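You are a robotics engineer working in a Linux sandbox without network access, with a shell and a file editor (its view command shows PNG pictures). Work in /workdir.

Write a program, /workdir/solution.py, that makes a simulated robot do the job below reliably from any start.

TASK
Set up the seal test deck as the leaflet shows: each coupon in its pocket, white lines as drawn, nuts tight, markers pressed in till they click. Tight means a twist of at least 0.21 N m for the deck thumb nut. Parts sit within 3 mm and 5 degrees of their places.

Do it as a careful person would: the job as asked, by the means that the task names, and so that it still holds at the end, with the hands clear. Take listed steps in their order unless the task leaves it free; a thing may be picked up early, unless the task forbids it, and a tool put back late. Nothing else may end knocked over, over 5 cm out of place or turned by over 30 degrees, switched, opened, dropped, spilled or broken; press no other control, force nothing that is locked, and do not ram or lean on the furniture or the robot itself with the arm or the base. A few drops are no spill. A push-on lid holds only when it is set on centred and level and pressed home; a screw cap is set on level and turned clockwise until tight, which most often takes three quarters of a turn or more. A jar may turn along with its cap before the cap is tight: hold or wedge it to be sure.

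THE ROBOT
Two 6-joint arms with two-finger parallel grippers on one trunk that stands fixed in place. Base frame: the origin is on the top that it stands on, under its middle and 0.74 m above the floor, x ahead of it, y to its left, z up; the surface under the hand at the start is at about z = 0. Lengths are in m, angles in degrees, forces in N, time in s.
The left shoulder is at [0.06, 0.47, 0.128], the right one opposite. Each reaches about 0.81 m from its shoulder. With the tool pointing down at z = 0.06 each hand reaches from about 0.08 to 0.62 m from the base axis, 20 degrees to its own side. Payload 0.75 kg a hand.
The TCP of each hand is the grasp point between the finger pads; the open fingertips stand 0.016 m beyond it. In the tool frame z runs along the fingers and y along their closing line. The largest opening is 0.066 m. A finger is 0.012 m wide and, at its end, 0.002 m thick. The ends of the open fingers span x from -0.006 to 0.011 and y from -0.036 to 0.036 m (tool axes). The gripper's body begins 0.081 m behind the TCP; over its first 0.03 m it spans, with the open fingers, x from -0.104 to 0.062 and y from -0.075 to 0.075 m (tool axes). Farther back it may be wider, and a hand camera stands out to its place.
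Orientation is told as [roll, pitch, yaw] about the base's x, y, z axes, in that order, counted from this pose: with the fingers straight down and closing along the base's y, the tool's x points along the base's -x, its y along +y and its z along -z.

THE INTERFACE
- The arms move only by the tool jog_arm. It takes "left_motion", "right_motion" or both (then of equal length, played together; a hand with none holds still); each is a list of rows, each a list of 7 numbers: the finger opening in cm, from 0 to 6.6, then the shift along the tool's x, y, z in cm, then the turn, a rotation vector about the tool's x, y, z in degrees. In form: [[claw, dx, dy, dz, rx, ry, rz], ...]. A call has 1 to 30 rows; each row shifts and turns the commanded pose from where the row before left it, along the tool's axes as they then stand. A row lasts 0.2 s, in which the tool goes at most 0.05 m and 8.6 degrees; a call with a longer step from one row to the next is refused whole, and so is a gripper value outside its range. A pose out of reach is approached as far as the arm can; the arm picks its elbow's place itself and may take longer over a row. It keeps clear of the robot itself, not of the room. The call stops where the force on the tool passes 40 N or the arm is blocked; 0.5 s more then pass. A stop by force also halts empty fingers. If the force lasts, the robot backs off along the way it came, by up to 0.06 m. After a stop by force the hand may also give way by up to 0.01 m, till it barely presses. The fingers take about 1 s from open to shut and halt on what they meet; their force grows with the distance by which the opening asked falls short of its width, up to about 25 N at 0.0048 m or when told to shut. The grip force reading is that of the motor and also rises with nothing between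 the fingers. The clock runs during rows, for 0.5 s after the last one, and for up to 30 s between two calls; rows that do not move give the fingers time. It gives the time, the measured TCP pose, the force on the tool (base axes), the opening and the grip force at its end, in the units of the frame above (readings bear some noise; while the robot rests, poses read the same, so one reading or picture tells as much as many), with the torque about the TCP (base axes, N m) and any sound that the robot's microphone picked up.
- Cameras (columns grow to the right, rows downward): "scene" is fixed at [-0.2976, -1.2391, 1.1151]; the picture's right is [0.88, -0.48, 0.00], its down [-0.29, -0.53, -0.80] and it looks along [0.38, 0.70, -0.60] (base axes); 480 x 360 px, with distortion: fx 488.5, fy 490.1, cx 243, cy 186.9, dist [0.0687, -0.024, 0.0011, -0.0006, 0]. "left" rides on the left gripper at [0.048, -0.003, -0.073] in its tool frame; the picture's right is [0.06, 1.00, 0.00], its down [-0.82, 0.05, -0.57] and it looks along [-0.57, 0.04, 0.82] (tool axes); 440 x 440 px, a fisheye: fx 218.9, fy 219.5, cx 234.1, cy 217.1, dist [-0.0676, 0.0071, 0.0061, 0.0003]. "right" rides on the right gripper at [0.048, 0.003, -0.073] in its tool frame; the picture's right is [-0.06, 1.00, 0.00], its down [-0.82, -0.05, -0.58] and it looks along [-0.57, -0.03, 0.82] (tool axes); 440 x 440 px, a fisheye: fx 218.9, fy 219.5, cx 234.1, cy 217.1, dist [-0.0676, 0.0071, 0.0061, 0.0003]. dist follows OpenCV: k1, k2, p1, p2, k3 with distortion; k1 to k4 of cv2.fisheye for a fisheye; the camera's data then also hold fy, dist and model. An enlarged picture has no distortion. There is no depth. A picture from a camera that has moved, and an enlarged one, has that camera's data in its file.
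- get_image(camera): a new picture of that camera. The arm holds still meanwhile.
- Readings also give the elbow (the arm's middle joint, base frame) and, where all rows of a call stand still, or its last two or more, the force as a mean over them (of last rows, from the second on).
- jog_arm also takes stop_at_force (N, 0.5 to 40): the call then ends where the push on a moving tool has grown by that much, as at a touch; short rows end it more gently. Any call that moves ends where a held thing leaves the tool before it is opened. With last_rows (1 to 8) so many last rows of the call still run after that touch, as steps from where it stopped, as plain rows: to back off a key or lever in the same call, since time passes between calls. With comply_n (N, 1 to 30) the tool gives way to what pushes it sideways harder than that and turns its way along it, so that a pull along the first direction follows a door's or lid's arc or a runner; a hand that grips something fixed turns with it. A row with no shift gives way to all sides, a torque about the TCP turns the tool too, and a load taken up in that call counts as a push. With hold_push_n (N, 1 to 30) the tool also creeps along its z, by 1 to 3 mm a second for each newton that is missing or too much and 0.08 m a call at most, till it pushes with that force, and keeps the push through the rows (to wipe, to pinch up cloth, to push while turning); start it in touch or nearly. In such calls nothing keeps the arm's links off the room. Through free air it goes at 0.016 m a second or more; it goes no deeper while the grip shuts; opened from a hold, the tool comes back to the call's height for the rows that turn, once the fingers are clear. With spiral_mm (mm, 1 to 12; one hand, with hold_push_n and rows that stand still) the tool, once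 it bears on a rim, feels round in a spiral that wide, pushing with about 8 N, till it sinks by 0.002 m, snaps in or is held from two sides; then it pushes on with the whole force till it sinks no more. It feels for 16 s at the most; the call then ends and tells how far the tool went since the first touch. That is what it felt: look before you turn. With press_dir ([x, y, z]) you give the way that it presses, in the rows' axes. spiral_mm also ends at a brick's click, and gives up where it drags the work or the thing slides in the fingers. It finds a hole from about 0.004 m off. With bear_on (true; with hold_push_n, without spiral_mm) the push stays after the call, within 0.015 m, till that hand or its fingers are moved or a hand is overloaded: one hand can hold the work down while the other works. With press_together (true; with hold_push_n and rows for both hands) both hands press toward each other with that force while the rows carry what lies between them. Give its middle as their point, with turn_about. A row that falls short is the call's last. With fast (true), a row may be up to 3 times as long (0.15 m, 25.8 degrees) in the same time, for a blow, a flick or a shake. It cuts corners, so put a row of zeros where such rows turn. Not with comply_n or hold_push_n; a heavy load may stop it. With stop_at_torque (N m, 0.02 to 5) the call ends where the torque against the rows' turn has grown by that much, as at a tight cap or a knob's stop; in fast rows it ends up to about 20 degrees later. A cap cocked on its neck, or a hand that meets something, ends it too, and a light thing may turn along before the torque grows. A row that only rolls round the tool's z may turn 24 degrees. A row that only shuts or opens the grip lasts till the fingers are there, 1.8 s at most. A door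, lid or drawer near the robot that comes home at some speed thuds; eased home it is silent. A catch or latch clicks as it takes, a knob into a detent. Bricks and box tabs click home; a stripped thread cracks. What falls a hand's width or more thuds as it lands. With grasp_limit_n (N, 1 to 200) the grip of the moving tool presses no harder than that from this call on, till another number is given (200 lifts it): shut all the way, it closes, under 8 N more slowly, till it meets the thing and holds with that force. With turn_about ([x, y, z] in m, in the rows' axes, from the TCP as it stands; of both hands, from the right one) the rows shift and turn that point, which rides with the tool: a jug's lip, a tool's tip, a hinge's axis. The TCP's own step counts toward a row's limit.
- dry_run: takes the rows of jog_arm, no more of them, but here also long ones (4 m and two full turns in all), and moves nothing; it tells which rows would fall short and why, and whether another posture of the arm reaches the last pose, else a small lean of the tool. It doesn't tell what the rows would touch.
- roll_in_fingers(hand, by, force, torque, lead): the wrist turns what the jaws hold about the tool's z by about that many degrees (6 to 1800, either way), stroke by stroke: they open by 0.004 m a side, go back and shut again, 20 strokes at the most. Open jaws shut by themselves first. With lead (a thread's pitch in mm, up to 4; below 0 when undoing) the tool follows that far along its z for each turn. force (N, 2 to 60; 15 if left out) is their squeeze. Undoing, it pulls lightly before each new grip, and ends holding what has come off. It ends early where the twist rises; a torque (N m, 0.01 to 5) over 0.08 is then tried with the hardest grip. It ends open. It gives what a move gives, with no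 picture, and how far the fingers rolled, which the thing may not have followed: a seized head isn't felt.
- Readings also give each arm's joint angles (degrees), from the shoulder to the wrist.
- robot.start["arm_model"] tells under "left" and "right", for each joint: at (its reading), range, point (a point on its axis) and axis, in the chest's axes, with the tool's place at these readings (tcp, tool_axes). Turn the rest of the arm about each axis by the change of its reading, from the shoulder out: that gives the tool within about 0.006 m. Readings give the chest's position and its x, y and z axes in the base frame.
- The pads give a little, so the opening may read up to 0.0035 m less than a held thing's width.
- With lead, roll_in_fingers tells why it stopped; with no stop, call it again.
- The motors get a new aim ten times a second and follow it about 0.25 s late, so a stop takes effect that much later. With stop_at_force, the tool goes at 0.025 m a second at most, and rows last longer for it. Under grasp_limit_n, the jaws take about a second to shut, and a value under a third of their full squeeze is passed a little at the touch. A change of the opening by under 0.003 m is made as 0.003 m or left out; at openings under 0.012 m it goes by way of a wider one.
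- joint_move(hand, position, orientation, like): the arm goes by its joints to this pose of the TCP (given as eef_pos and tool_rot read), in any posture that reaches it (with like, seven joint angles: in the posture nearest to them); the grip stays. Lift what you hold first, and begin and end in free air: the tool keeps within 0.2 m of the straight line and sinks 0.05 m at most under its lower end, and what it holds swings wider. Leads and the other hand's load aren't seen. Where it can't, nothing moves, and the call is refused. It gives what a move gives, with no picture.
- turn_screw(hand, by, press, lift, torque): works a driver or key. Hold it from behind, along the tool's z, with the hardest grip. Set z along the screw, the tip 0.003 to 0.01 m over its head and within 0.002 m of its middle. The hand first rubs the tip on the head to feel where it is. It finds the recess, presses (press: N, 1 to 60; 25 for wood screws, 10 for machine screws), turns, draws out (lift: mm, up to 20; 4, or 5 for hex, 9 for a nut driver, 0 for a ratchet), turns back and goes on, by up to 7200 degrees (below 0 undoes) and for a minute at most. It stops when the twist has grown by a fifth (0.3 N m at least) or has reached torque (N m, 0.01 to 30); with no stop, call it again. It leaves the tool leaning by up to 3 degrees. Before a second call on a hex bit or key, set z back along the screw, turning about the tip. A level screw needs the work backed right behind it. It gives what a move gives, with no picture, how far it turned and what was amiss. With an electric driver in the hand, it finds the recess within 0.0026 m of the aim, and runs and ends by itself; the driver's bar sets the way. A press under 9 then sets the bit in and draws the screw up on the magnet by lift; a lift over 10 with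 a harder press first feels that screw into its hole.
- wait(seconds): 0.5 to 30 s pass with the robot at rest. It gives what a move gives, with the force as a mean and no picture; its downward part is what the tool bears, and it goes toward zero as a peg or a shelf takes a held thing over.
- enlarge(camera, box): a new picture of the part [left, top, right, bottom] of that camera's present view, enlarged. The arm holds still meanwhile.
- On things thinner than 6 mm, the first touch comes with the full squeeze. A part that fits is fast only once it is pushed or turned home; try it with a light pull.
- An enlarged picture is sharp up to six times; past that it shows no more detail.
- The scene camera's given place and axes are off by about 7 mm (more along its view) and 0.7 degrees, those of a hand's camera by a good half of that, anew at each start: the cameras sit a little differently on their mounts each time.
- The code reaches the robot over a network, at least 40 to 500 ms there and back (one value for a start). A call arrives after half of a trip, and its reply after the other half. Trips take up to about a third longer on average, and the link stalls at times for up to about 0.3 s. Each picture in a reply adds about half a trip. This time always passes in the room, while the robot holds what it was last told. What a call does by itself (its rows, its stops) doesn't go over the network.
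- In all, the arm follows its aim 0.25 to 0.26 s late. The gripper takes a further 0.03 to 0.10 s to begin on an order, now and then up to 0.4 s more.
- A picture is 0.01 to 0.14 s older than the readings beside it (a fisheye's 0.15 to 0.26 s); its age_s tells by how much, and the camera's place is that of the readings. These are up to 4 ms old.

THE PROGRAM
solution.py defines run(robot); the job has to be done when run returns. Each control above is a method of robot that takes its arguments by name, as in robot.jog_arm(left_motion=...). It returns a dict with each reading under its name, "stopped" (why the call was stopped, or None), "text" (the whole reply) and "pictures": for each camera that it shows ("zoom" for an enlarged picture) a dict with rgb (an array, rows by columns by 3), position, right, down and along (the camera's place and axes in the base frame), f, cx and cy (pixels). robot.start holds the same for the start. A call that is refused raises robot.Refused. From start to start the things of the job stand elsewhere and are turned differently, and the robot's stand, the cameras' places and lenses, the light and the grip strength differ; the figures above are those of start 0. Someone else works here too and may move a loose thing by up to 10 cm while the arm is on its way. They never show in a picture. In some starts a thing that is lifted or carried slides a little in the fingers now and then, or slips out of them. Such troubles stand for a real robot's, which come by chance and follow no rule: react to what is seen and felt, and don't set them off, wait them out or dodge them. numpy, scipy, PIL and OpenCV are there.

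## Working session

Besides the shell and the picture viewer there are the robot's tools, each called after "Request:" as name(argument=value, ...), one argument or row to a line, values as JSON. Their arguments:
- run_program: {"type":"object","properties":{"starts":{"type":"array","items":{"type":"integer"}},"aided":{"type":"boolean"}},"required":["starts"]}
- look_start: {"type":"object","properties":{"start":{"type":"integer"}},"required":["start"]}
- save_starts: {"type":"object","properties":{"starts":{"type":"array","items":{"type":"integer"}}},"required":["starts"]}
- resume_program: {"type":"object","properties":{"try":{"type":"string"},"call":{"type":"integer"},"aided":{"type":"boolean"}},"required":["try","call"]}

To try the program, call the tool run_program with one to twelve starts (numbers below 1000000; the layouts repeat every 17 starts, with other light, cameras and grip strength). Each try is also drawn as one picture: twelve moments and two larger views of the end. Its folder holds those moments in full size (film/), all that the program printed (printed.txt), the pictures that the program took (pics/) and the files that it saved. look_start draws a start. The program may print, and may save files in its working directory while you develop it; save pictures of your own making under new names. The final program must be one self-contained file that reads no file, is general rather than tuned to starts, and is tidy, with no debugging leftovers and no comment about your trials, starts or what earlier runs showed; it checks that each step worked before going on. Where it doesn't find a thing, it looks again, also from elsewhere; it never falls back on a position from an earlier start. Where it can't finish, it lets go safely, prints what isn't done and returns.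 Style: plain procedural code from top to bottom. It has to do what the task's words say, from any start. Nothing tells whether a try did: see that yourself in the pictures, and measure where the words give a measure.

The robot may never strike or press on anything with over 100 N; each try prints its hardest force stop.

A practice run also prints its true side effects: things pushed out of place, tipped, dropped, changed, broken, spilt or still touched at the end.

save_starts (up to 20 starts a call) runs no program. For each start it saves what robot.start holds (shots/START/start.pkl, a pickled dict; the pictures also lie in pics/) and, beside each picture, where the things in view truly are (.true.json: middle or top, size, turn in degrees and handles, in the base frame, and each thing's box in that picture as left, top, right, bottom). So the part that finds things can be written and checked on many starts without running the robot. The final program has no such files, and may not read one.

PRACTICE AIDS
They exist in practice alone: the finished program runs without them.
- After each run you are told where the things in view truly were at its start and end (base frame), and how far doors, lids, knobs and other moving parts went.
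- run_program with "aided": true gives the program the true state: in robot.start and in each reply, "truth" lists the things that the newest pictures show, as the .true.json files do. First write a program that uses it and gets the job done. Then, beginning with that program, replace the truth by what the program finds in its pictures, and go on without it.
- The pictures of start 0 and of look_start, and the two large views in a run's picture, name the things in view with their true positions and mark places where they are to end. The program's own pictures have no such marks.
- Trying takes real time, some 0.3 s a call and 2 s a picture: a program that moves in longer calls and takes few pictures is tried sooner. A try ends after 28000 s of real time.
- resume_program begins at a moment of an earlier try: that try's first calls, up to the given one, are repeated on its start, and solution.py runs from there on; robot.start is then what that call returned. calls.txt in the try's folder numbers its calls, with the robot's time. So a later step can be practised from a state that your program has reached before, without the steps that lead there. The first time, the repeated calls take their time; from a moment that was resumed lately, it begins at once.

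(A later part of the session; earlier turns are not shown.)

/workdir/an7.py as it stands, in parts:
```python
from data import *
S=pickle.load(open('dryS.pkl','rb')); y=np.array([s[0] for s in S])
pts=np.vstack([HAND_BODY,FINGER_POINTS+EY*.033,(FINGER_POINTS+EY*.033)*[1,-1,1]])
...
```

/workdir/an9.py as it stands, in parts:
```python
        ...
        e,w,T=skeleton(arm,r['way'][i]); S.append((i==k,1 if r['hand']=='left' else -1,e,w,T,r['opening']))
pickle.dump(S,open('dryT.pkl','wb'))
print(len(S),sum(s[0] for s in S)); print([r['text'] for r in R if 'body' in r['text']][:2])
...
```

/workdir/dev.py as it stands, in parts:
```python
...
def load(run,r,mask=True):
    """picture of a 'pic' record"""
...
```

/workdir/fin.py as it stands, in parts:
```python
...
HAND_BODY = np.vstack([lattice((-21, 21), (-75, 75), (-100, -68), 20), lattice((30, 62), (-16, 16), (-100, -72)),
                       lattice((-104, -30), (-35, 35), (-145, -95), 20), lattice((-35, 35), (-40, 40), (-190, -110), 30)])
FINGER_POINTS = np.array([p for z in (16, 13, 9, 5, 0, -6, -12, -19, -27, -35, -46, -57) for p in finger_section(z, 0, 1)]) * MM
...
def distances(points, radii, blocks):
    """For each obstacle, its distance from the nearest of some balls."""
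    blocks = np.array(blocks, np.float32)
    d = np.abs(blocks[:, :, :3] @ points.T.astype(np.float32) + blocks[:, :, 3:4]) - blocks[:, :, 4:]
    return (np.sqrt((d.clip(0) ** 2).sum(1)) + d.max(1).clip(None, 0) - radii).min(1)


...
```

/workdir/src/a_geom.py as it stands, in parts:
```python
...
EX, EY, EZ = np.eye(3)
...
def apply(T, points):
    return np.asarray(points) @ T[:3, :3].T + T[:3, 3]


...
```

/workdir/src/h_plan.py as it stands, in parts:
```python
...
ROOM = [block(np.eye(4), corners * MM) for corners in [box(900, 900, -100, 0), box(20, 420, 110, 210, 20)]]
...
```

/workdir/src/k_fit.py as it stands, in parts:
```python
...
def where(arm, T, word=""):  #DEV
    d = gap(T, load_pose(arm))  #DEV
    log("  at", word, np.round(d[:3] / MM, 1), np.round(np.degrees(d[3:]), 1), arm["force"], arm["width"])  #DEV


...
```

View /workdir/v/a.png

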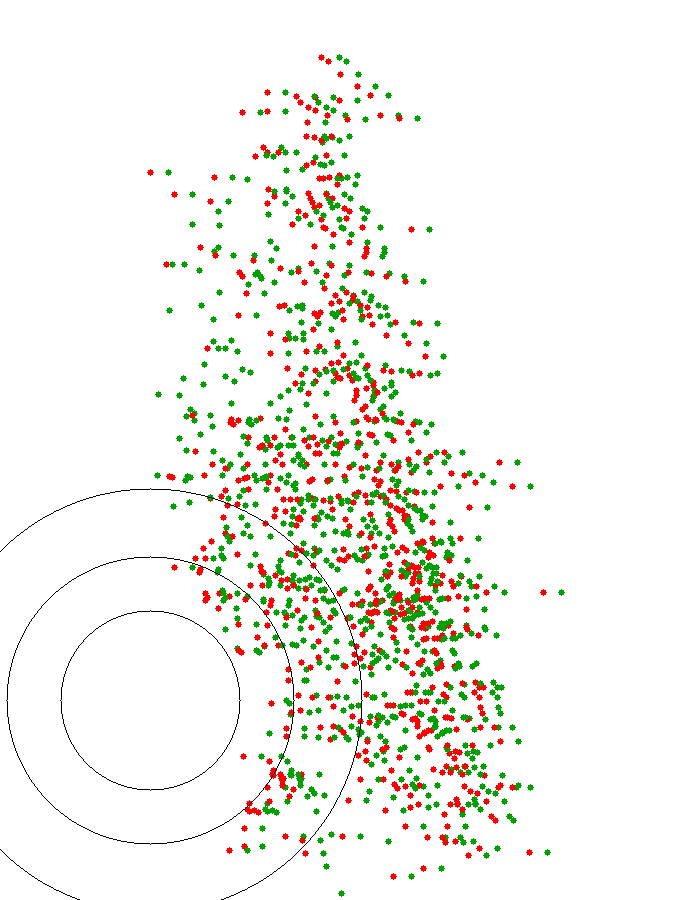

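```bash
cd /workdir && export OMP_NUM_THREADS=1 OPENBLAS_NUM_THREADS=1 && cat > an10.py <<'E'
from dev import *
from m_main import *
from scipy.optimize import minimize
S=pickle.load(open('dryT.pkl','rb'))+[s[:5]+(0.066,) for s in pickle.load(open('dryS.pkl','rb'))]
y=np.array([s[0] for s in S]); new=np.arange(len(S))<1454
Ts=np.array([s[4] for s in S]); side=np.array([s[1] for s in S]); M=np.c_[np.ones(len(S)),side,np.ones(len(S))]
def rep(d,name):
    print(name,'missed',(y&(d>0)).sum(),'>5',(y&(d>0.005)).sum(),'>10',(y&(d>0.01)).sum(),'>20',(y&(d>0.02)).sum(),'| false',(~y&(d<0)).sum(),'<-10',(~y&(d<-0.01)).sum(),'<-20',(~y&(d<-0.02)).sum(),'of',y.sum(),(~y).sum())
def pts(s):
    f=FINGER_POINTS+EY*s[5]/2
    return np.vstack([apply(s[4],np.vstack([f,f*[1,-1,1],HAND_BODY])),np.linspace(s[3],s[2],8)])
P=np.array([pts(s) for s in S]); rad=np.repeat([0,0.008,0.045],[2*len(FINGER_POINTS),len(HAND_BODY),8])
rep(np.array([distances(p,rad,ROOM[1:]).min() for p in P]),'now')
P=(P*M[:,None]).astype(np.float32)[:,::2]; rad=rad[::2].astype(np.float32)
rs=np.linalg.norm(P[:,:,:2]-np.float32([0.055,0.47]),axis=2); rp=np.linalg.norm(P[:,:,:2],axis=2); X,Y,Z=P.transpose(2,0,1)
def bx(*d):
    d=np.array(d); return np.sqrt((d.clip(0)**2).sum(0))+d.max(0).clip(None,0)
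rest=(np.minimum(bx(rs-0.115,Z-0.03),bx(rs-0.07,Z-0.13))-rad).min(1)
def parts(p):
    x0,z0,z1,r1,zc,r0,h0=np.float32(p)
    return np.array([(bx(X-x0,Y-0.42,z0-Z,Z-z1)-rad).min(1),(bx(rp-r1,zc-Z)-rad).min(1),(bx(rp-r0,Z-h0)-rad).min(1),rest])
def loss(p):
    d=parts(p).min(0); return np.mean(np.logaddexp(0,np.where(y,d,-d)/0.004).clip(None,5))
for p0 in ([.04,.11,.21,.118,.1,.06,.1],):
    r=minimize(loss,p0,method='Powell',options=dict(maxfev=350,xtol=1e-3,direc=np.eye(7)*0.02)); D=parts(r.x); d=D.min(0)
    print(np.round(r.x,3),round(r.fun,3)); rep(d,'fit')
    for k in range(4):
        m=(D.argmin(0)==k)&new; print(k,m.sum(),'bad d',np.percentile(d[m&y],[5,50,95]).round(3) if (m&y).any() else None)
# spheres along the tool's axis
def cap(p,a,b): 
    t=np.clip((p-a)@(b-a)/((b-a)@(b-a)),0,1); return np.linalg.norm(p-a-t[...,None]*(b-a),axis=-1)
for i in np.nonzero(y&(d>0.012)&new)[0][:15]: print(np.round(d[i],3),D[:,i].argmin(),np.round(Ts[i][:3,3]*M[i],3),np.round(Ts[i][:3,2]*M[i],2),np.round(Ts[i][:3,0]*M[i],2))
E
time python3 an10.py
```

```text
now missed 77 >5 39 >10 21 >20 5 | false 915 <-10 758 <-20 594 of 992 2537
[0.025 0.123 0.27  0.065 0.118 0.048 0.193] 0.747
fit missed 473 >5 376 >10 277 >20 152 | false 325 <-10 177 <-20 86 of 992 2537
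0 644 bad d [-0.043 -0.002  0.032]
1 715 bad d [-0.033  0.005  0.039]
2 61 bad d [-0.019 -0.005  0.006]
3 34 bad d [-0.011  0.006  0.027]
0.024 1 [0.166 0.042 0.055] [ 0.04  0.09 -1.  ] [-0.4  -0.91 -0.1 ]
0.023 1 [0.169 0.019 0.026] [ 0.05 -0.05 -1.  ] [ 0.72 -0.69  0.07]
0.034 0 [0.134 0.131 0.041] [ 0.01 -0.01 -1.  ] [-0.74  0.67 -0.02]
0.026 1 [ 0.142 -0.048  0.061] [-0.15  0.   -0.99] [-0.99  0.03  0.15]
0.017 0 [0.124 0.176 0.032] [-0.02  0.25 -0.97] [-0.09  0.96  0.26]
0.046 1 [ 0.17  -0.055  0.068] [-0.01  0.01 -1.  ] [-0.69  0.73  0.01]
0.033 3 [0.128 0.325 0.025] [-0.65 -0.07 -0.76] [-0.75 -0.08  0.66]
0.02 0 [0.126 0.127 0.057] [-0.03  0.06 -1.  ] [-0.49  0.87  0.07]
0.029 0 [0.121 0.156 0.042] [-0.02 -0.01 -1.  ] [-0.84 -0.55  0.03]
0.04 0 [0.143 0.149 0.042] [ 0.06  0.01 -1.  ] [-0.98 -0.21 -0.06]
0.036 0 [0.164 0.137 0.054] [ 0.23 -0.22 -0.95] [-0.68  0.66 -0.32]
0.04 1 [0.145 0.127 0.043] [ 0.08 -0.04 -1.  ] [-0.91  0.39 -0.09]
0.018 1 [ 0.162 -0.04   0.07 ] [-0.04 -0.06 -1.  ] [-0.5  -0.86  0.07]
0.017 3 [0.098 0.303 0.027] [-0.43 -0.21 -0.88] [-0.79 -0.39  0.47]
0.023 0 [0.134 0.108 0.029] [ 0.02 -0.22 -0.98] [-0.1   0.97 -0.22]
real	0m10.178s
user	0m8.991s
sys	0m1.054s
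```

```bash
cd /workdir && ls && wc -l src/*.py && cat mk.sh && cat src/e_ways.py
```

```text
an1.py
an10.py
an2.py
an3.py
an4.py
an5.py
an6.py
an7.py
an8.py
an9.py
build.py
carry.pkl
col.pkl
col.py
col2.py
cov.py
data.pkl
data.py
dev.py
dry.pkl
dryS.pkl
dryT.pkl
ed.py
fin.py
found.pkl
fur.pkl
lg
mk.sh
mont.py
old
pics
plot.py
q1.py
q2.py
ref.pkl
ref.py
runs
shots
showlog.py
sm.py
solution.py
src
start0
sv.py
t1.py
t10.py
t11.py
t12.py
t13.py
t2.py
t3.py
t4.pkl
t4.py
t5.py
t6.py
t7.py
t8.py
t9.py
v
v1.py
v2.py
v3.py
v4.py
v5.py
v6.py
    95 src/a_geom.py
   142 src/b_shapes.py
   179 src/c_vision.py
   183 src/d_arm.py
    93 src/e_ways.py
   166 src/f_calib.py
   226 src/g_find.py
   142 src/h_plan.py
   136 src/i_survey.py
   179 src/j_move.py
   244 src/k_fit.py
    82 src/m_main.py
    55 src/x_collect.py
    23 src/x_sysid.py
    24 src/x_try.py
    56 src/z_dev.py
  2025 total
#!/bin/bash
# mk.sh [RUN STEP-regex [nth]] : builds solution.py; with arguments, to resume from that saved state
cd /workdir && python3 build.py solution.py a_geom z_dev b_shapes c_vision d_arm e_ways f_calib g_find h_plan i_survey j_move k_fit m_main $X || exit 1
if [ -n "$1" ]; then python3 - "$@" <<'P'
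import sys,re,base64,pickle; sys.path.insert(0,'/workdir')
from dev import records
S=[r for r in records('runs/'+sys.argv[1]) if r['kind']=='state' and re.fullmatch(sys.argv[2],r['step'])]
r=S[int(sys.argv[3]) if len(sys.argv)>3 else 0]
s=open('solution.py').read().replace('RESUME = None','RESUME = %r'%base64.b64encode(pickle.dumps(r)).decode())
open('solution.py','w').write(s); print('resume at call',r['call'],'of',[x['call'] for x in S])
P
fi
python3 -c "import solution"
from d_arm import *
# ---------------------------------------------------------------- free ways

def lattice(x, y, z, spacing=14):
    """Points on the faces of a box given by its three spans."""
    grid = np.array(np.meshgrid(*[np.linspace(a, b, 2 + int((b - a) / spacing)) for a, b in (x, y, z)])).reshape(3, -1).T
    return grid[((grid == grid.min(0)) | (grid == grid.max(0))).any(1)] * MM


HAND_BODY = np.vstack([lattice((-21, 21), (-75, 75), (-100, -68), 20), lattice((30, 62), (-16, 16), (-100, -72)),
                       lattice((-104, -30), (-35, 35), (-145, -95), 20), lattice((-35, 35), (-40, 40), (-190, -110), 30)])
FINGER_POINTS = np.array([p for z in (16, 13, 9, 5, 0, -6, -12, -19, -27, -35, -46, -57) for p in finger_section(z, 0, 1)]) * MM


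def block(T, corners):
    """An obstacle: the box round the corners of a thing at pose T, as the way into its frame and its half sizes."""
    low, high = corners.min(0), corners.max(0)
    return np.c_[inv(T @ pose(p=(low + high) / 2))[:3], (high - low) / 2]


def distances(points, radii, blocks):
    """For each obstacle, its distance from the nearest of some balls."""
    blocks = np.array(blocks, np.float32)
    d = np.abs(blocks[:, :, :3] @ points.T.astype(np.float32) + blocks[:, :, 3:4]) - blocks[:, :, 4:]
    return (np.sqrt((d.clip(0) ** 2).sum(1)) + d.max(1).clip(None, 0) - radii).min(1)


def clearances(arm, q, opening, blocks, load=np.zeros((0, 3))):
    """For each obstacle, the room that the arm has at joint angles q, with a load given in the tool frame."""
    elbow, wrist, T = skeleton(arm, q)
    finger = FINGER_POINTS + EY * opening / 2
    points = np.vstack([apply(T, np.vstack([finger, finger * [1, -1, 1], load, HAND_BODY])), np.linspace(wrist, elbow, 8)])
    radii = np.repeat([0, 0.008, 0.045], [2 * len(finger) + len(load), len(HAND_BODY), 8])
    return distances(points, radii, blocks)


def raised(arm, T, height):
    """Joint angles that put the tool at least so high over T, drawn in where the arm's reach ends."""
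    T = shifted(T, EZ * max(0, height - T[2, 3]))
    reach = T[:3, 3] - T[:3, 2] * HAND_LENGTH - arm["shoulder"]
    T = shifted(T, -unit(reach * [1, 1, 0]) * 1.3 * max(0, np.linalg.norm(reach) - 0.598))
    return np.clip(ik(arm, T), JOINT_LOW + arm["offsets"], JOINT_HIGH + arm["offsets"])


def holding(arm):
    return abs(arm["width"] + 0.001 - arm["held"]["width"]) < 0.0045


def travel(arm, T, blocks):
    """Takes the tool up, across and down to T, as low as leaves room. Tells whether it arrived."""
    load = np.zeros((0, 3)) if arm["held"] is None else apply(arm["held"]["in_tool"], arm["held"]["model"]["edges"][::12, :3])
    for _ in range(3):
        here = tool(arm)
        ends = np.minimum(*[clearances(arm, ik(arm, P), arm["width"], blocks, load) for P in (here, T)])
        for height in np.arange(min(here[2, 3], T[2, 3]), 0.3, 0.02):
            a, b = raised(arm, here, height), raised(arm, T, height)
            across = np.linspace(a, b, 3 + int(np.abs(b - a).max() / 4))
            wanted = np.minimum(0.025, ends - 0.002) if np.abs(b - a).max() < 8 else 0.025
            if all((clearances(arm, q, arm["width"], blocks, load) > wanted).all() for q in across):
                break
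        way = straight(arm, here, fk(arm, a)) + [b] + straight(arm, fk(arm, b), T)
        if follow(arm, way, 0.04 if arm["held"] is None else 0.03):
            return True
        if arm["held"] is not None and not holding(arm):
            break
        follow(arm, [raised(arm, shifted(tool(arm), 0.012 * unit(tool(arm)[:3, 3])), tool(arm)[2, 3] + 0.04)], 0.02)
    return False


def parking(arm):
    return pose(tool_axes(0), [0.3, 0.47 * arm["side"], 0.24])


def arm_blocks(arm):
    """Obstacles for an arm as it stands: its hand's body, its links and its fingers."""
    elbow, wrist, T = skeleton(arm, arm["q"] + arm["offsets"])
    links = [block(pose(swing(EZ, b - a), a), box(45, 45, -45, 350) * MM) for a, b in ((arm["shoulder"], elbow), (elbow, wrist))]
    return [block(T, HAND_BODY)] + links + [block(T, box(30, 45, -68, 16) * MM)]


def side_pose(arm, other, target, blocks):
    """The pose from which the other hand best sees a target across this hand's line of sight, or None."""
    own, found = unit(target - (tool(arm) @ arm["mount"])[:3, 3]), []
    blocks = np.array(blocks + arm_blocks(arm))
    for yaw in range(0, 360, 15):
        for lean, distance in ((0, 0.17), (15, 0.17), (0, 0.22), (15, 0.22), (15, 0.27)):
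            R = tool_axes(yaw, lean)
            sight = R @ rot(EY, -40) @ EZ
            T = pose(R, target - sight * distance - R @ other["mount"][:3, 3])
            if joint_room(other, T) > 6 and clearances(other, ik(other, T), OPEN, blocks).min() > 0.02:
                clear = distances(target - np.outer(np.arange(0.015, distance, 0.005), sight), 0, blocks[:-1]).min()
                found.append((abs(sight @ own) + distance - 100 * min(clear, 0.008), T))
    return min(found, key=lambda item: item[0])[1] if found else None
```

```bash
cd /workdir && cat src/d_arm.py
```

```text
from c_vision import *
# ---------------------------------------------------------------- the arms

UPPER_ARM, FOREARM, HAND_LENGTH, CROOK = 0.30594, 0.3, 0.1997, 11.31
FLANGE = np.array([[0.0, 0, 1], [0, 1, 0], [-1, 0, 0]])
JOINT_LOW, JOINT_HIGH = np.array([-170, -98, 26, -160, 12, -168]), np.array([170, 67, 160, 160, 122, 168])
OPEN = 0.066


def skeleton(arm, q):
    """Elbow, wrist and tool pose at the six joint angles q."""
    R = rot(EZ, q[0]) @ rot(EY, q[1] + CROOK)
    elbow = arm["shoulder"] + R[:, 2] * UPPER_ARM
    R = R @ rot(EY, q[2] - CROOK - 90)
    wrist = elbow + R[:, 0] * FOREARM
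    R = R @ rot(EX, q[3]) @ rot(EY, q[4]) @ rot(EX, q[5])
    return elbow, wrist, pose(R @ FLANGE, wrist + R[:, 0] * HAND_LENGTH)


def fk(arm, q):
    return skeleton(arm, q)[2]


def ik(arm, T):
    """Joint angles for a tool pose; the arm is stretched toward a pose that lies beyond its reach."""
    w = T[:3, 3] - T[:3, 2] * HAND_LENGTH - arm["shoulder"]
    c = np.clip((w @ w - UPPER_ARM ** 2 - FOREARM ** 2) / (2 * UPPER_ARM * FOREARM), -1, 1)
    bend = np.arccos(c)
    lean = np.arctan2(np.hypot(w[0], w[1]), w[2]) - np.arctan2(FOREARM * np.sin(bend), UPPER_ARM + FOREARM * c)
    W = (rot(EZ, heading(w)) @ rot(EY, np.degrees(lean + bend) - 90)).T @ T[:3, :3] @ FLANGE.T
    return np.r_[heading(w), np.degrees(lean) - CROOK, np.degrees(bend) + CROOK,
                 np.degrees([np.arctan2(W[1, 0], -W[2, 0]), np.arccos(np.clip(W[0, 0], -1, 1)), np.arctan2(W[0, 1], W[0, 2])])]


def joint_room(arm, T):
    """Degrees between the joints and their nearest limit at a true tool pose; negative out of reach."""
    q = ik(arm, T) - arm["offsets"]
    return min((q - JOINT_LOW).min(), (JOINT_HIGH - q).min())


def tool(arm):
    """Where the tool truly is."""
    return fk(arm, arm["q"] + arm["offsets"])


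def read_pose(reply, hand):
    R = Rotation.from_euler("xyz", reply[hand + "_tool_rot"], degrees=True).as_matrix()
    return pose(R @ TOOL_DOWN, reply[hand + "_eef_pos"])


def take_readings(arm, reply):
    """Notes a reply's readings, and whether a catch was last heard to take or to let go."""
    arm["q"] = ik(arm, read_pose(reply, arm["hand"]))
    arm["width"] = reply[arm["hand"] + "_gripper_width"]
    arm["force"] = np.array(reply[arm["hand"] + "_wrist_force"])
    for sound in re.findall("snap|click|pop", " ".join(re.findall("^heard.*", reply["text"], re.M))):
        arm["clicked"] = sound != "pop"
    return reply


def new_arm(robot, hand):
    """An arm's state. Offsets are the joints' errors; slack is by how much their command leads them against friction."""
    side = 1 if hand == "left" else -1
    mount = inv(read_pose(robot.start, hand)) @ camera_pose(robot.start["pictures"][hand])
    arm = dict(robot=robot, hand=hand, side=side, shoulder=np.array([0.06, 0.47 * side, 0.128]), given_mount=mount,
               mount=mount, offsets=np.zeros(6), slack=np.zeros(6), opening=OPEN, held=None, clicked=False, grey=np.zeros(3))
    take_readings(arm, robot.start)
    return arm


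def jog(arm, rows, **options):
    rows = [[float(x) for x in row] for row in rows]
    return take_readings(arm, arm["robot"].jog_arm(**{arm["hand"] + "_motion": rows}, **options))


def still(arm, count):
    return [[100 * arm["opening"]] + [0] * 6] * count


def step_row(arm, A, B):
    step = inv(A) @ B
    return np.r_[100 * arm["opening"], 100 * step[:3, 3], np.degrees(logm(step[:3, :3]))]


def paced(arm, way, speed):
    """Joint angles row by row along a way of joint angles, at so many m a row, eased in and out."""
    way = np.vstack([np.linspace(a, b, 2 + int(np.abs(b - a).max() / 4))[:-1] for a, b in zip(way, way[1:])] + [way[-1]])
    poses = [fk(arm, q) for q in way]
    steps = np.array([gap(A, B) for A, B in zip(poses, poses[1:])])
    effort = np.cumsum(np.max([np.linalg.norm(steps[:, :3], axis=1) / speed, np.linalg.norm(steps[:, 3:], axis=1) / 0.12,
                               np.abs(np.diff(way, axis=0)).max(1) / 9], 0) + 1e-9)
    count = int(effort[-1] + min(3, 1 + 4 * effort[-1]))
    pace = np.minimum(np.minimum(np.arange(1, count + 1) / 2, np.arange(count, 0, -1) / 3), 1)
    marks = np.cumsum(pace) / pace.sum() * effort[-1]
    return np.array([np.interp(marks, np.r_[0, effort], column) for column in way.T]).T


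def follow(arm, way, speed=0.035, **options):
    """Moves through true joint angles, leading each joint by its friction. Tells whether it got to the end."""
    first, lead = arm["q"], arm["slack"]
    reach = np.linalg.norm(skeleton(arm, way[-1])[1] - arm["shoulder"])
    friction = np.array([0.2, 1.1 * reach - 0.05, 0.22, 0.08, 0.1, 0.22])
    q, aim, rows = first, fk(arm, first + lead), []
    for goal in paced(arm, [first] + [q - arm["offsets"] for q in way], speed):
        lead = np.clip(lead + 6 * (goal - q), -friction, friction)
        step = gap(aim, fk(arm, goal + lead))
        count = 1 + int(max(np.linalg.norm(step[:3]) / 0.0495, np.degrees(np.linalg.norm(step[3:])) / 8.5))
        rows += [step_row(arm, nudged(aim, step * k / count), nudged(aim, step * (k + 1) / count)) for k in range(count)]
        q, aim = goal, fk(arm, goal + lead)
    rows += still(arm, 1)
    for k in range(0, len(rows), 30):
        reply = jog(arm, rows[k:k + 30], **options)
        if reply["stopped"] or "out of reach" in reply["text"]:
            log("  stop", arm["hand"], reply["stopped"], remarks(reply))  #DEV
            arm["slack"] = np.zeros(6)
            return False
    arm["slack"] = np.where(np.abs(q - first) > 3, lead, np.clip(q + lead - arm["q"], -friction, friction))
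    return True


def passable(arm, way):
    """Whether the arm can go through these true joint angles without meeting the robot."""
    way = [q for a, b in zip(way, way[1:]) for q in np.linspace(a, b, 2 + int(np.abs(b - a).max() / 50))[:-1]] + way[-1:]
    poses = [fk(arm, arm["q"] + arm["slack"])] + [fk(arm, q - arm["offsets"]) for q in way]
    rows = [step_row(arm, A, B).tolist() for A, B in zip(poses, poses[1:])]
    return "fall short" not in arm["robot"].dry_run(**{arm["hand"] + "_motion": rows})["text"]


def straight(arm, A, B):
    d = gap(A, B)
    return [ik(arm, nudged(A, d * s)) for s in np.linspace(0, 1, 2 + int(np.linalg.norm(d[:3]) / 0.01))[1:]]


def glide(arm, T, speed=0.02, **options):
    return follow(arm, straight(arm, tool(arm), T), speed, **options)


def settle(arm, T, mm=1.0, tries=5, upright=1.0):
    """Corrects until the readings put the tool within so many mm of T; upright is the share with which height counts.
    Small misses are partly scatter; it doesn't push on against a touch."""
    for left in range(tries, -1, -1):
        miss = gap(tool(arm), T)
        size = max(np.linalg.norm(miss[:3] * [1, 1, upright]) / MM, 1.5 * np.degrees(np.linalg.norm(miss[3:])))
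        log("   settle", np.round(miss[:3] / MM, 1), np.round(np.degrees(miss[3:]), 2), level=2)  #DEV
        if size < mm or not left or arm["force"] @ unit(miss[:3]) < -9:
            return size < mm + 2.5
        if not glide(arm, nudged(tool(arm), miss * np.interp(size, (1, 5), (0.55, 0.95))), 0.01):
            return False


def set_fingers(arm, opening):
    """Opens or shuts the fingers; again if a stop by force has halted them."""
    arm["opening"] = float(np.clip(opening, 0, OPEN))
    for _ in range(3):
        if not jog(arm, still(arm, 3))["stopped"]:
            break
        arm["slack"] = np.zeros(6)


def look(arm):
    """A picture of the hand's camera, with its true pose and the fingers masked."""
    pic = prepared(arm["robot"].get_image(camera=arm["hand"])["pictures"][arm["hand"]], arm["grey"])
    pic["q"] = arm["q"] = ik(arm, pic["T"] @ inv(arm["given_mount"]))
    pic["T"] = tool(arm) @ arm["mount"]
    mask_hand(pic, tool(arm), arm["width"])
    tag(pic, arm)  #DEV
    return pic


def enlarge(arm, wide, points, margin=0.008):
    """An enlarged picture of the points, which the wide picture was just taken of; None if they are out of view."""
    uv = project(wide, points)
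    centre = (uv.min(0) + uv.max(0)) / 2
    half = max(37, np.ptp(uv, axis=0).max() / 2 + margin * wide["f"][0] / np.linalg.norm(points.mean(0) - wide["T"][:3, 3]))
    if np.linalg.norm(centre - wide["c"]) > 200 or half > 150:
        return None
    centre = np.clip(centre, half, 440 - half)
    reply = arm["robot"].enlarge(camera=arm["hand"], box=[float(x) for x in np.r_[centre - half, centre + half]])
    pic = prepared(reply["pictures"]["zoom"], arm["grey"])
    pic["q"], pic["T"] = wide["q"], wide["T"] @ inv(fk(arm, wide["q"]) @ arm["given_mount"]) @ pic["T"]
    mask_hand(pic, tool(arm), arm["width"])
    tag(pic, arm)  #DEV
    return pic
```

```bash
cd /workdir && cat src/h_plan.py src/j_move.py
```

```text
from g_find import *
# ---------------------------------------------------------------- choosing grasps and where to set things down

def grip(height, width, pad, slants, quarters=(0, 2), cost=0.0, final=True):
    """Grasps with the pad point (mm, tool frame) on a part's axis, the fingers slanted against that axis.
    A part can be fitted from a final grasp; the others only serve to set it down another way."""
    return [dict(in_part=pose(rot(EZ, 90 * quarter) @ tool_axes(0, slant), EZ * height * MM) @ pose(p=np.multiply(pad, -MM)),
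                 centre=EZ * height * MM, width=width * MM, cost=cost, final=final) for quarter in quarters for slant in slants]


def both_ways(*slants):
    return [sign * slant for slant in slants for sign in (1, -1)]


TIP = (3.4, 0, 11)
GRASPS = dict(
    coupon=grip(16.5, 34, TIP, [0] + both_ways(10, 20, 30, 40, 50), range(4))
    + grip(3.8, 46, TIP, both_ways(105, 120, 135, 150), range(4), 1, False),
    nut=grip(21.5, 28.2, (0, 0, 6.5), [0], [0])
    + grip(21.5, 28.2, (2.5, 0, 9), [0] + both_ways(12, 24, 36, 48, 60, 75, 90), [0], 0, False)
    + grip(5.5, 16.2, TIP, both_ways(115, 125, 135, 145), [0], 0, False),
    marker=grip(21, 14, (3.4, 0, 12), both_ways(38, 44, 50, 56), [0])
    + grip(28, 14, (3.4, 0, 12), both_ways(50, 56), [0], 0.5)
    + grip(18, 14, (3.4, 0, 12), both_ways(75, 105), [0], 0, False)
    + grip(30, 14, (3.4, 0, 12), both_ways(75, 105), [0], 0, False),
    bar=grip(40, 14, (2, 0, 4), [0] + both_ways(10, 20, 30))
    + grip(44, 50, (3, 0, 8), [0] + both_ways(15, 30, 45), (1, 3), 2))
GAPS_TO_GRASP = dict(coupon=(0.011, 0.008), nut=(0.015, 0.011, 0.008), bar=(0.026, 0.018, 0.011, 0.008),
                     marker=(0.026, 0.022, 0.018, 0.014, 0.011, 0.008))
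RELAY_COST = 2.5

# The table and the robot's own body; and where the hands keep out till the furniture has been seen.
ROOM = [block(np.eye(4), corners * MM) for corners in [box(900, 900, -100, 0), box(20, 420, 110, 210, 20)]]
ROOM += [block(pose(rot(EZ, turn), place), corners * MM) for turn in (0, 45) for place, corners in
         [((0, 0, 0), box(118, 49, 0, 600)), ((0, 0, 0), box(49, 118, 0, 600))]]
ROOM += [block(pose(rot(EZ, turn), (0.055, y, 0)), corners * MM) for turn in (0, 45) for y in (0.47, -0.47)
         for corners in (box(112, 48, 0, 30), box(48, 112, 0, 30), box(65, 65, 0, 130))]
UNSEEN = [block(np.eye(4), corners * MM) for corners in (box(900, 900, 0, 75), box(170, 200, 0, 120, 360, -570))]
UNSEEN += [block(pose(rot(EY, 20), [0.52, 0, 0]), box(100, 340, 0, 285, 100) * MM)]


def obstacles(world, without=None):
    """Blocks for the table, the trunk's beam, the rest of the robot's body and all things known, in that order."""
    if world["furniture"] is None:
        return ROOM + UNSEEN
    things = [(model, T) for model, T in fixed_things(world) if model is not FURNITURE["leaflet"]]
    things += [(part["model"], part["T"]) for part in world["parts"] if part is not without and part["T"] is not None]
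    return ROOM + [block(T, corners) for model, T in things for corners in model["solids"]] + [
        block(world["furniture"]["leaflet"] @ pose(rot(EY, 20), -EX * 0.0965), box(70, 210, 0, 282, 70) * MM),
        block(world["furniture"]["tote"], box(110, 70, 0, 120) * MM)]


def variants(model, T):
    """The poses in which a part looks as it does at T; a round part is rolled till its y is level."""
    if not model["turns"] and abs(T[2, 2]) < 0.9:
        T = T @ pose(rot(EZ, heading(T[2, :2])))
    return [T @ pose(rot(EZ, turn)) for turn in range(0, 360, 360 // (model["turns"] or 24))]


def access(arm, T, width, blocks):
    """What it costs to have the tool at T, and over it: little with joints and fingers well clear, inf if it can't be."""
    lean, cant = angle(T[:3, 2], -EZ), abs(90 - angle(T[:3, 1], EZ))
    if lean > 58 or cant > 27:
        return np.inf
    room = min(joint_room(arm, T), joint_room(arm, shifted(T, EZ * 0.03)))
    if room < 2:
        return np.inf
    space = clearances(arm, ik(arm, T), width + 0.008, blocks)
    if space.min() < -0.001:
        return np.inf
    tight = 1 - np.sort(space)[:3].clip(None, 0.013) / 0.013
    near_trunk = space[1] < 0.022
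    return 3 * (tight ** 3).sum() + 3 * max(0, 1 - room / 22) ** 2 + (lean / 45) ** 2 + (cant / 15) ** 2 + 6 * near_trunk


def access_table(arms, model, T, blocks):
    """For each hand and grasp the least cost of holding a part at pose T, and the variant of T that has it."""
    poses = variants(model, T)
    costs = np.array([[[access(arms[hand], P @ grasp["in_part"], grasp["width"], blocks) + grasp["cost"] / 2
                        for P in poses] for grasp in GRASPS[model["kind"]]] for hand in HANDS])
    return costs.min(2).ravel(), [poses[k] for k in costs.argmin(2).ravel()]


def relay_poses(model, now, blocks):
    """Poses on the bare table, with room round them, that leave a part as upright as it now is or more so."""
    spots, found = [], []
    for y in (0.17, 0.06, -0.06, -0.17):
        places = [np.array([x, y + dy, 0.01]) for x in (0.17, 0.2, 0.23, 0.26) for dy in (0, -0.025, 0.025, -0.05, 0.05)]
        rooms = [min(0.08, distances(p[None], 0, blocks[1:]).min()) - 0.1 * np.abs(p[:2] - (0.22, y)).sum() for p in places]
        spots.append(places[np.argmax(rooms)])
    rests = [down for down in model["rests"] if model["kind"] == "marker" and abs(down[2]) < 0.5
             or model["kind"] != "marker" and (down[2] < -0.99 or down[2] < 0.45 and now[2, 2] < 0.7)]
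    for spot in spots:
        for down in rests:
            if model["kind"] == "nut" and down[2] > -0.99:
                down = unit(down * [1, 1, 0])
            for yaw in range(0, 360 if down[2] > -0.99 else 360 // (model["turns"] or 24), 30):
                R = rot(EZ, yaw) @ swing(down, -EZ)
                T = pose(R, np.r_[(spot - R @ model["middle"])[:2], -(model["hull"] @ R[2]).min()])
                if distances(apply(T, model["edges"][::10, :3]), 0, blocks[1:]).min() > 0.012:
                    found.append(T)
    return found


def plan(world, arms, part, goal):
    """The next move of a part toward its goal pose: hand, grasp, pose to take it in, pose to bring it to; or None.
    It may go by way of two poses on the table. A marker is best pressed in by an arm that isn't stretched."""
    model, blocks = part["model"], np.array(obstacles(world, part))
    grasps = GRASPS[model["kind"]] * 2
    corners = apply(part["T"], model["hull"][::1 + len(model["hull"]) // 40])
    sunk = EZ * np.clip(max(ground(world, p) - p[2] for p in corners), 0, 0.005)
    pick, pick_poses = access_table(arms, model, shifted(part["T"], sunk), blocks)
    pick += part["doubts"]
    finish = access_table(arms, model, goal, blocks)[0] + [0 if grasp["final"] else np.inf for grasp in grasps]
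    if model["kind"] == "marker":
        stretch = [max(0, np.linalg.norm(goal[:3, 3] - arms[hand]["shoulder"]) - 0.58) for hand in HANDS]
        finish += 60 * np.repeat(stretch, len(grasps) // 2)
    onward, relays = np.full((1, len(grasps)), np.inf), []
    if (pick + finish).min() > pick.min() + finish.min() + RELAY_COST and pick.min() < np.inf:
        relays = relay_poses(model, part["T"], blocks)
        table = np.array([access_table(arms, model, T, blocks)[0] for T in relays]).reshape(-1, len(grasps))
        for _ in range(2 * bool(relays)):
            onward = table + (table + np.minimum(finish, onward.min(0))).min(1, keepdims=True) + RELAY_COST
    total = pick + np.minimum(finish, onward.min(0))
    k = np.argmin(total)
    if total[k] == np.inf:
        return None
    final = finish[k] <= onward[:, k].min()
    return dict(arm=arms[HANDS[2 * k // len(grasps)]], index=k, grasp=grasps[k], T=shifted(pick_poses[k], -sunk), final=final,
                target=goal if final else relays[np.argmin(onward[:, k])], cost=total[k])


def goal_pose(x, y, z, yaw=0):
    return pose(rot(EZ, yaw), np.array([x, y, z]) * MM)


# The leaflet's steps in their order: each part, and its pose on the deck.
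STEPS = [(name, goal_pose(*POCKETS[k], POCKET_FLOOR, yaw)) for name, k, yaw in
         [("ramp", 0, -90), ("dome", 1, 0), ("barrel", 2, 90), ("step", 3, 0),
          ("flat", 5, 0), ("groove", 4, 90), ("ridge", 6, 0), ("cone", 7, 0)]]
STEPS += [("bar", goal_pose(0, 0, DECK_TOP, 90))] + [("nut", goal_pose(x, y, DECK_TOP + 10)) for x, y in STUDS]
STEPS += [("marker", goal_pose(x, y, DECK_TOP - 7)) for x, y in MARKER_HOLES]
from i_survey import *
# ---------------------------------------------------------------- picking up and setting down

def over(arm, T, height):
    """The pose so high over T, or as near to that as the arm reaches."""
    return fk(arm, raised(arm, T, T[2, 3] + height))


def load_pose(arm):
    return tool(arm) @ arm["held"]["in_tool"]


def roomy_opening(arm, T, held, blocks):
    """The opening round a part that leaves the fingers the most room, on both their sides."""
    def room(opening):
        outside = np.sort(clearances(arm, ik(arm, T), opening, blocks[1:]))[:2].clip(None, 0.011).mean()
        return min((opening - held["width"]) / 2 - 0.002, outside)

    return max([min(OPEN, held["width"] + spare) for spare in GAPS_TO_GRASP[held["model"]["kind"]]], key=room)


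def let_go(world, arm):
    """Opens the fingers a little, notes where the part was left and lifts the hand clear.
    The soft arm springs aside as it lets go, so it is first centred round the part again."""
    held, T = arm["held"], tool(arm)
    opening = roomy_opening(arm, T, held, obstacles(world, held["part"]))
    held["part"].update(in_hand=False, T=load_pose(arm), pics=[])
    arm["held"] = None
    set_fingers(arm, max(opening, arm["width"] + 0.008))
    settle(arm, T, 1.5, 3, 0.5)
    glide(arm, over(arm, T, 0.055))
    set_fingers(arm, OPEN)


def note_loss(world, arm):
    """Notes that the part has slipped out of the hand, and lies somewhere unknown."""
    part = arm["held"]["part"]
    log("LOST", part["name"], np.round(tool(arm)[:3, 3], 3), arm["width"])  #DEV
    let_go(world, arm)
    part["T"] = None


def pick_up(world, move, part):
    """Looks at the part from over it and grips it, unless it lies otherwise than planned. Tells whether the hand holds it."""
    arm, grasp, model = move["arm"], move["grasp"], part["model"]
    part["T"] = move["T"]
    T = part["T"] @ grasp["in_part"]
    way = [raised(arm, P, height) for P, height in ((tool(arm), 0.15), (T, 0.15), (T, T[2, 3] + 0.06), (T, 0))]
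    if not passable(arm, way) or not travel(arm, over(arm, T, 0.06), obstacles(world)):
        log("no way")  #DEV
        part["doubts"][move["index"]] += 6
        return False
    inspect(world, arm, part)
    if part["T"] is None:
        return False
    if np.linalg.norm(part["T"][:3, 3] - move["T"][:3, 3]) > 0.012 or turn_between(model, part["T"], move["T"]) > 12:
        return False
    T, held = part["T"] @ grasp["in_part"], dict(part=part, model=model, width=grasp["width"], origin=part["T"])
    arm["opening"] = roomy_opening(arm, T, held, obstacles(world, part))
    glide(arm, over(arm, T, 0.025))
    settle(arm, over(arm, T, 0.025), 2)
    reached = glide(arm, T, 0.01) and settle(arm, T, 1.2)
    log("at grasp", np.round(gap(T, tool(arm))[:3] / MM, 1), arm["force"], arm["opening"])  #DEV
    arm["held"] = dict(held, in_tool=inv(tool(arm)) @ part["T"])
    if reached:
        set_fingers(arm, 0)
    log("shut", arm["width"])  #DEV
    if not reached or not holding(arm):
        part["doubts"][move["index"]] += 1
        let_go(world, arm)
        return False
    arm["held"]["in_tool"] = squared(arm["held"]["in_tool"], grasp, model)
    part.update(in_hand=True, T=None, doubts=0 * part["doubts"])
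    return True


def squared(in_tool, grasp, model):
    """A part's pose in the hand once the jaws have centred it and set it square between them."""
    across = in_tool[:3, :3] @ grasp["in_part"][:3, 1] if model["turns"] else EY - in_tool[:3, 2] * in_tool[1, 2]
    centre = apply(in_tool, grasp["centre"])
    return pose(swing(across, EY), centre * [1, 0, 1]) @ shifted(in_tool, -centre)


def own_pictures(arm):
    wide = look(arm)
    return close_ups(arm, arm["held"]["model"], load_pose(arm), wide)


def measure_hold(arm, pics, widths=(5, 3, 2, 1.5)):
    """Measures how the held part sits in the hand, in which it may have slid. Tells whether the pictures show it."""
    held = arm["held"]
    model, T, hand = held["model"], load_pose(arm), tool(arm)
    axes = np.kron(np.eye(2), hand[:3, :3])
    prior = axes @ belief((3, 0.3, 3), (0.5, 5, 0.5)) @ axes.T
    crops = cropped(model, apply(T, model["middle"]), pics)
    slides = [pose(p=shift * MM) for shift in (0 * EZ, 6 * EZ, -5 * EZ, 5 * EX, -5 * EX)]
    slides += [pose(rot(EY, turn)) for turn in (12, -12)]
    fits = [fit(model, hand @ slide @ held["in_tool"], crops, widths, prior, anchor=T)[:2] for slide in slides]
    T, score = max([(fits[0][0], fits[0][1] + 0.04)] + fits[1:], key=lambda item: item[1])
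    seen("held " + held["part"]["name"], T, pics, score)  #DEV
    change = gap(held["in_tool"], inv(hand) @ T)  #DEV
    log("hold", round(score, 2), np.round(change[:3] / MM, 1), np.round(np.degrees(change[3:]), 1), "w", arm["width"], [round(s, 2) for _, s in fits])  #DEV
    if score > 0.3:
        held["in_tool"] = inv(hand) @ T
    return score > 0.3


def note_deck(world, T):
    """Moves the deck, and the parts fitted to it, to where it has been seen to stand."""
    T = pose(rot(EZ, heading(T[:3, 0])), np.r_[T[:2, 3], DECK_FEET * MM])
    change = T @ inv(world["deck"])
    if np.abs(apply(T, DECK["solids"][0]) - apply(world["deck"], DECK["solids"][0])).max() > 0.005:
        log("deck moved", np.round(gap(world["deck"], T)[:3] / MM, 1), round(heading(change[:3, 0]), 1))  #DEV
        world["deck"] = T
        for part in world["parts"]:
            if part["done"]:
                part["T"] = change @ part["T"]


def measure_deck(world, arm, pics):
    """The deck's pose as this hand sees it from here, or None."""
    cover = neighbours(world, world["deck"][:3, 3], 0.25)
    if arm["held"] is not None:
        cover.append((arm["held"]["model"], load_pose(arm)))
    T = fit(DECK, world["deck"], pics[-1:], (6, 3, 1.5), belief(3, 1), cover)[0]
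    T, score, _ = fit(DECK, T, pics, (3, 1.5, 1), belief(3, 1), cover, world["deck"])
    seen("deck", T, pics, score)  #DEV
    change = gap(world["deck"], T)  #DEV
    log("deck", round(score, 2), np.round(change[:3] / MM, 1), np.round(np.degrees(change[3:]), 1))  #DEV
    if score > 0.38:
        note_deck(world, T)
        return T
    return None


def seek_deck(world, arm):
    """Looks for the deck from farther off, as it may have been moved. Tells whether it is found."""
    fitted = [(part["model"], inv(world["deck"]) @ part["T"]) for part in world["parts"] if part["done"]]
    for pic in tour(arm, DECK_VIEWS, obstacles(world) + UNSEEN):
        T = find_deck(pic, world["deck"], fitted)
        if T is not None:
            note_deck(world, T)
            return True
    return False


def press(arm, newtons, rows, **options):
    """Creeps down till the tool pushes with so many newtons. The soft arm pushes outward then, so it is sent a little inward."""
    way = unit(0.35 * unit((arm["shoulder"] - tool(arm)[:3, 3]) * [1, 1, 0]) - EZ)
    arm["slack"] = np.zeros(6)
    jog(arm, still(arm, rows), hold_push_n=newtons, press_dir=[float(x) for x in tool(arm)[:3, :3].T @ way], **options)


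def best_hold(world, arm, target):
    """The variant of a target pose to which the hand can best bring what it holds, looking inward; and the cost."""
    held, blocks = arm["held"], np.array(obstacles(world))
    inward = (world["deck"][:3, 3] - target[:3, 3]) * [2, 2, 0]
    tools = [(T, T @ inv(held["in_tool"])) for T in variants(held["model"], target)]
    return min(((T, access(arm, P, held["width"], blocks) + inward @ P[:3, 0]) for T, P in tools), key=lambda item: item[1])


def set_down(world, arm, targets):
    """Sets the held part down on the table, in the one of these poses that suits the hand best."""
    held = arm["held"]
    T = min((best_hold(world, arm, T) for T in targets), key=lambda item: item[1])[0]
    if holding(arm):
        travel(arm, shifted(T, EZ * 0.02) @ inv(held["in_tool"]), obstacles(world))
    if not holding(arm):
        note_loss(world, arm)
        return
    measure_hold(arm, own_pictures(arm))
    settle(arm, shifted(T, EZ * 0.004) @ inv(held["in_tool"]), 2)
    press(arm, 2, 5)
    log("set down", np.round(gap(T, load_pose(arm))[:3] / MM, 1), arm["force"])  #DEV
    let_go(world, arm)


def set_aside(world, arm):
    set_down(world, arm, relay_poses(arm["held"]["model"], load_pose(arm), obstacles(world)) or [arm["held"]["origin"]])
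```

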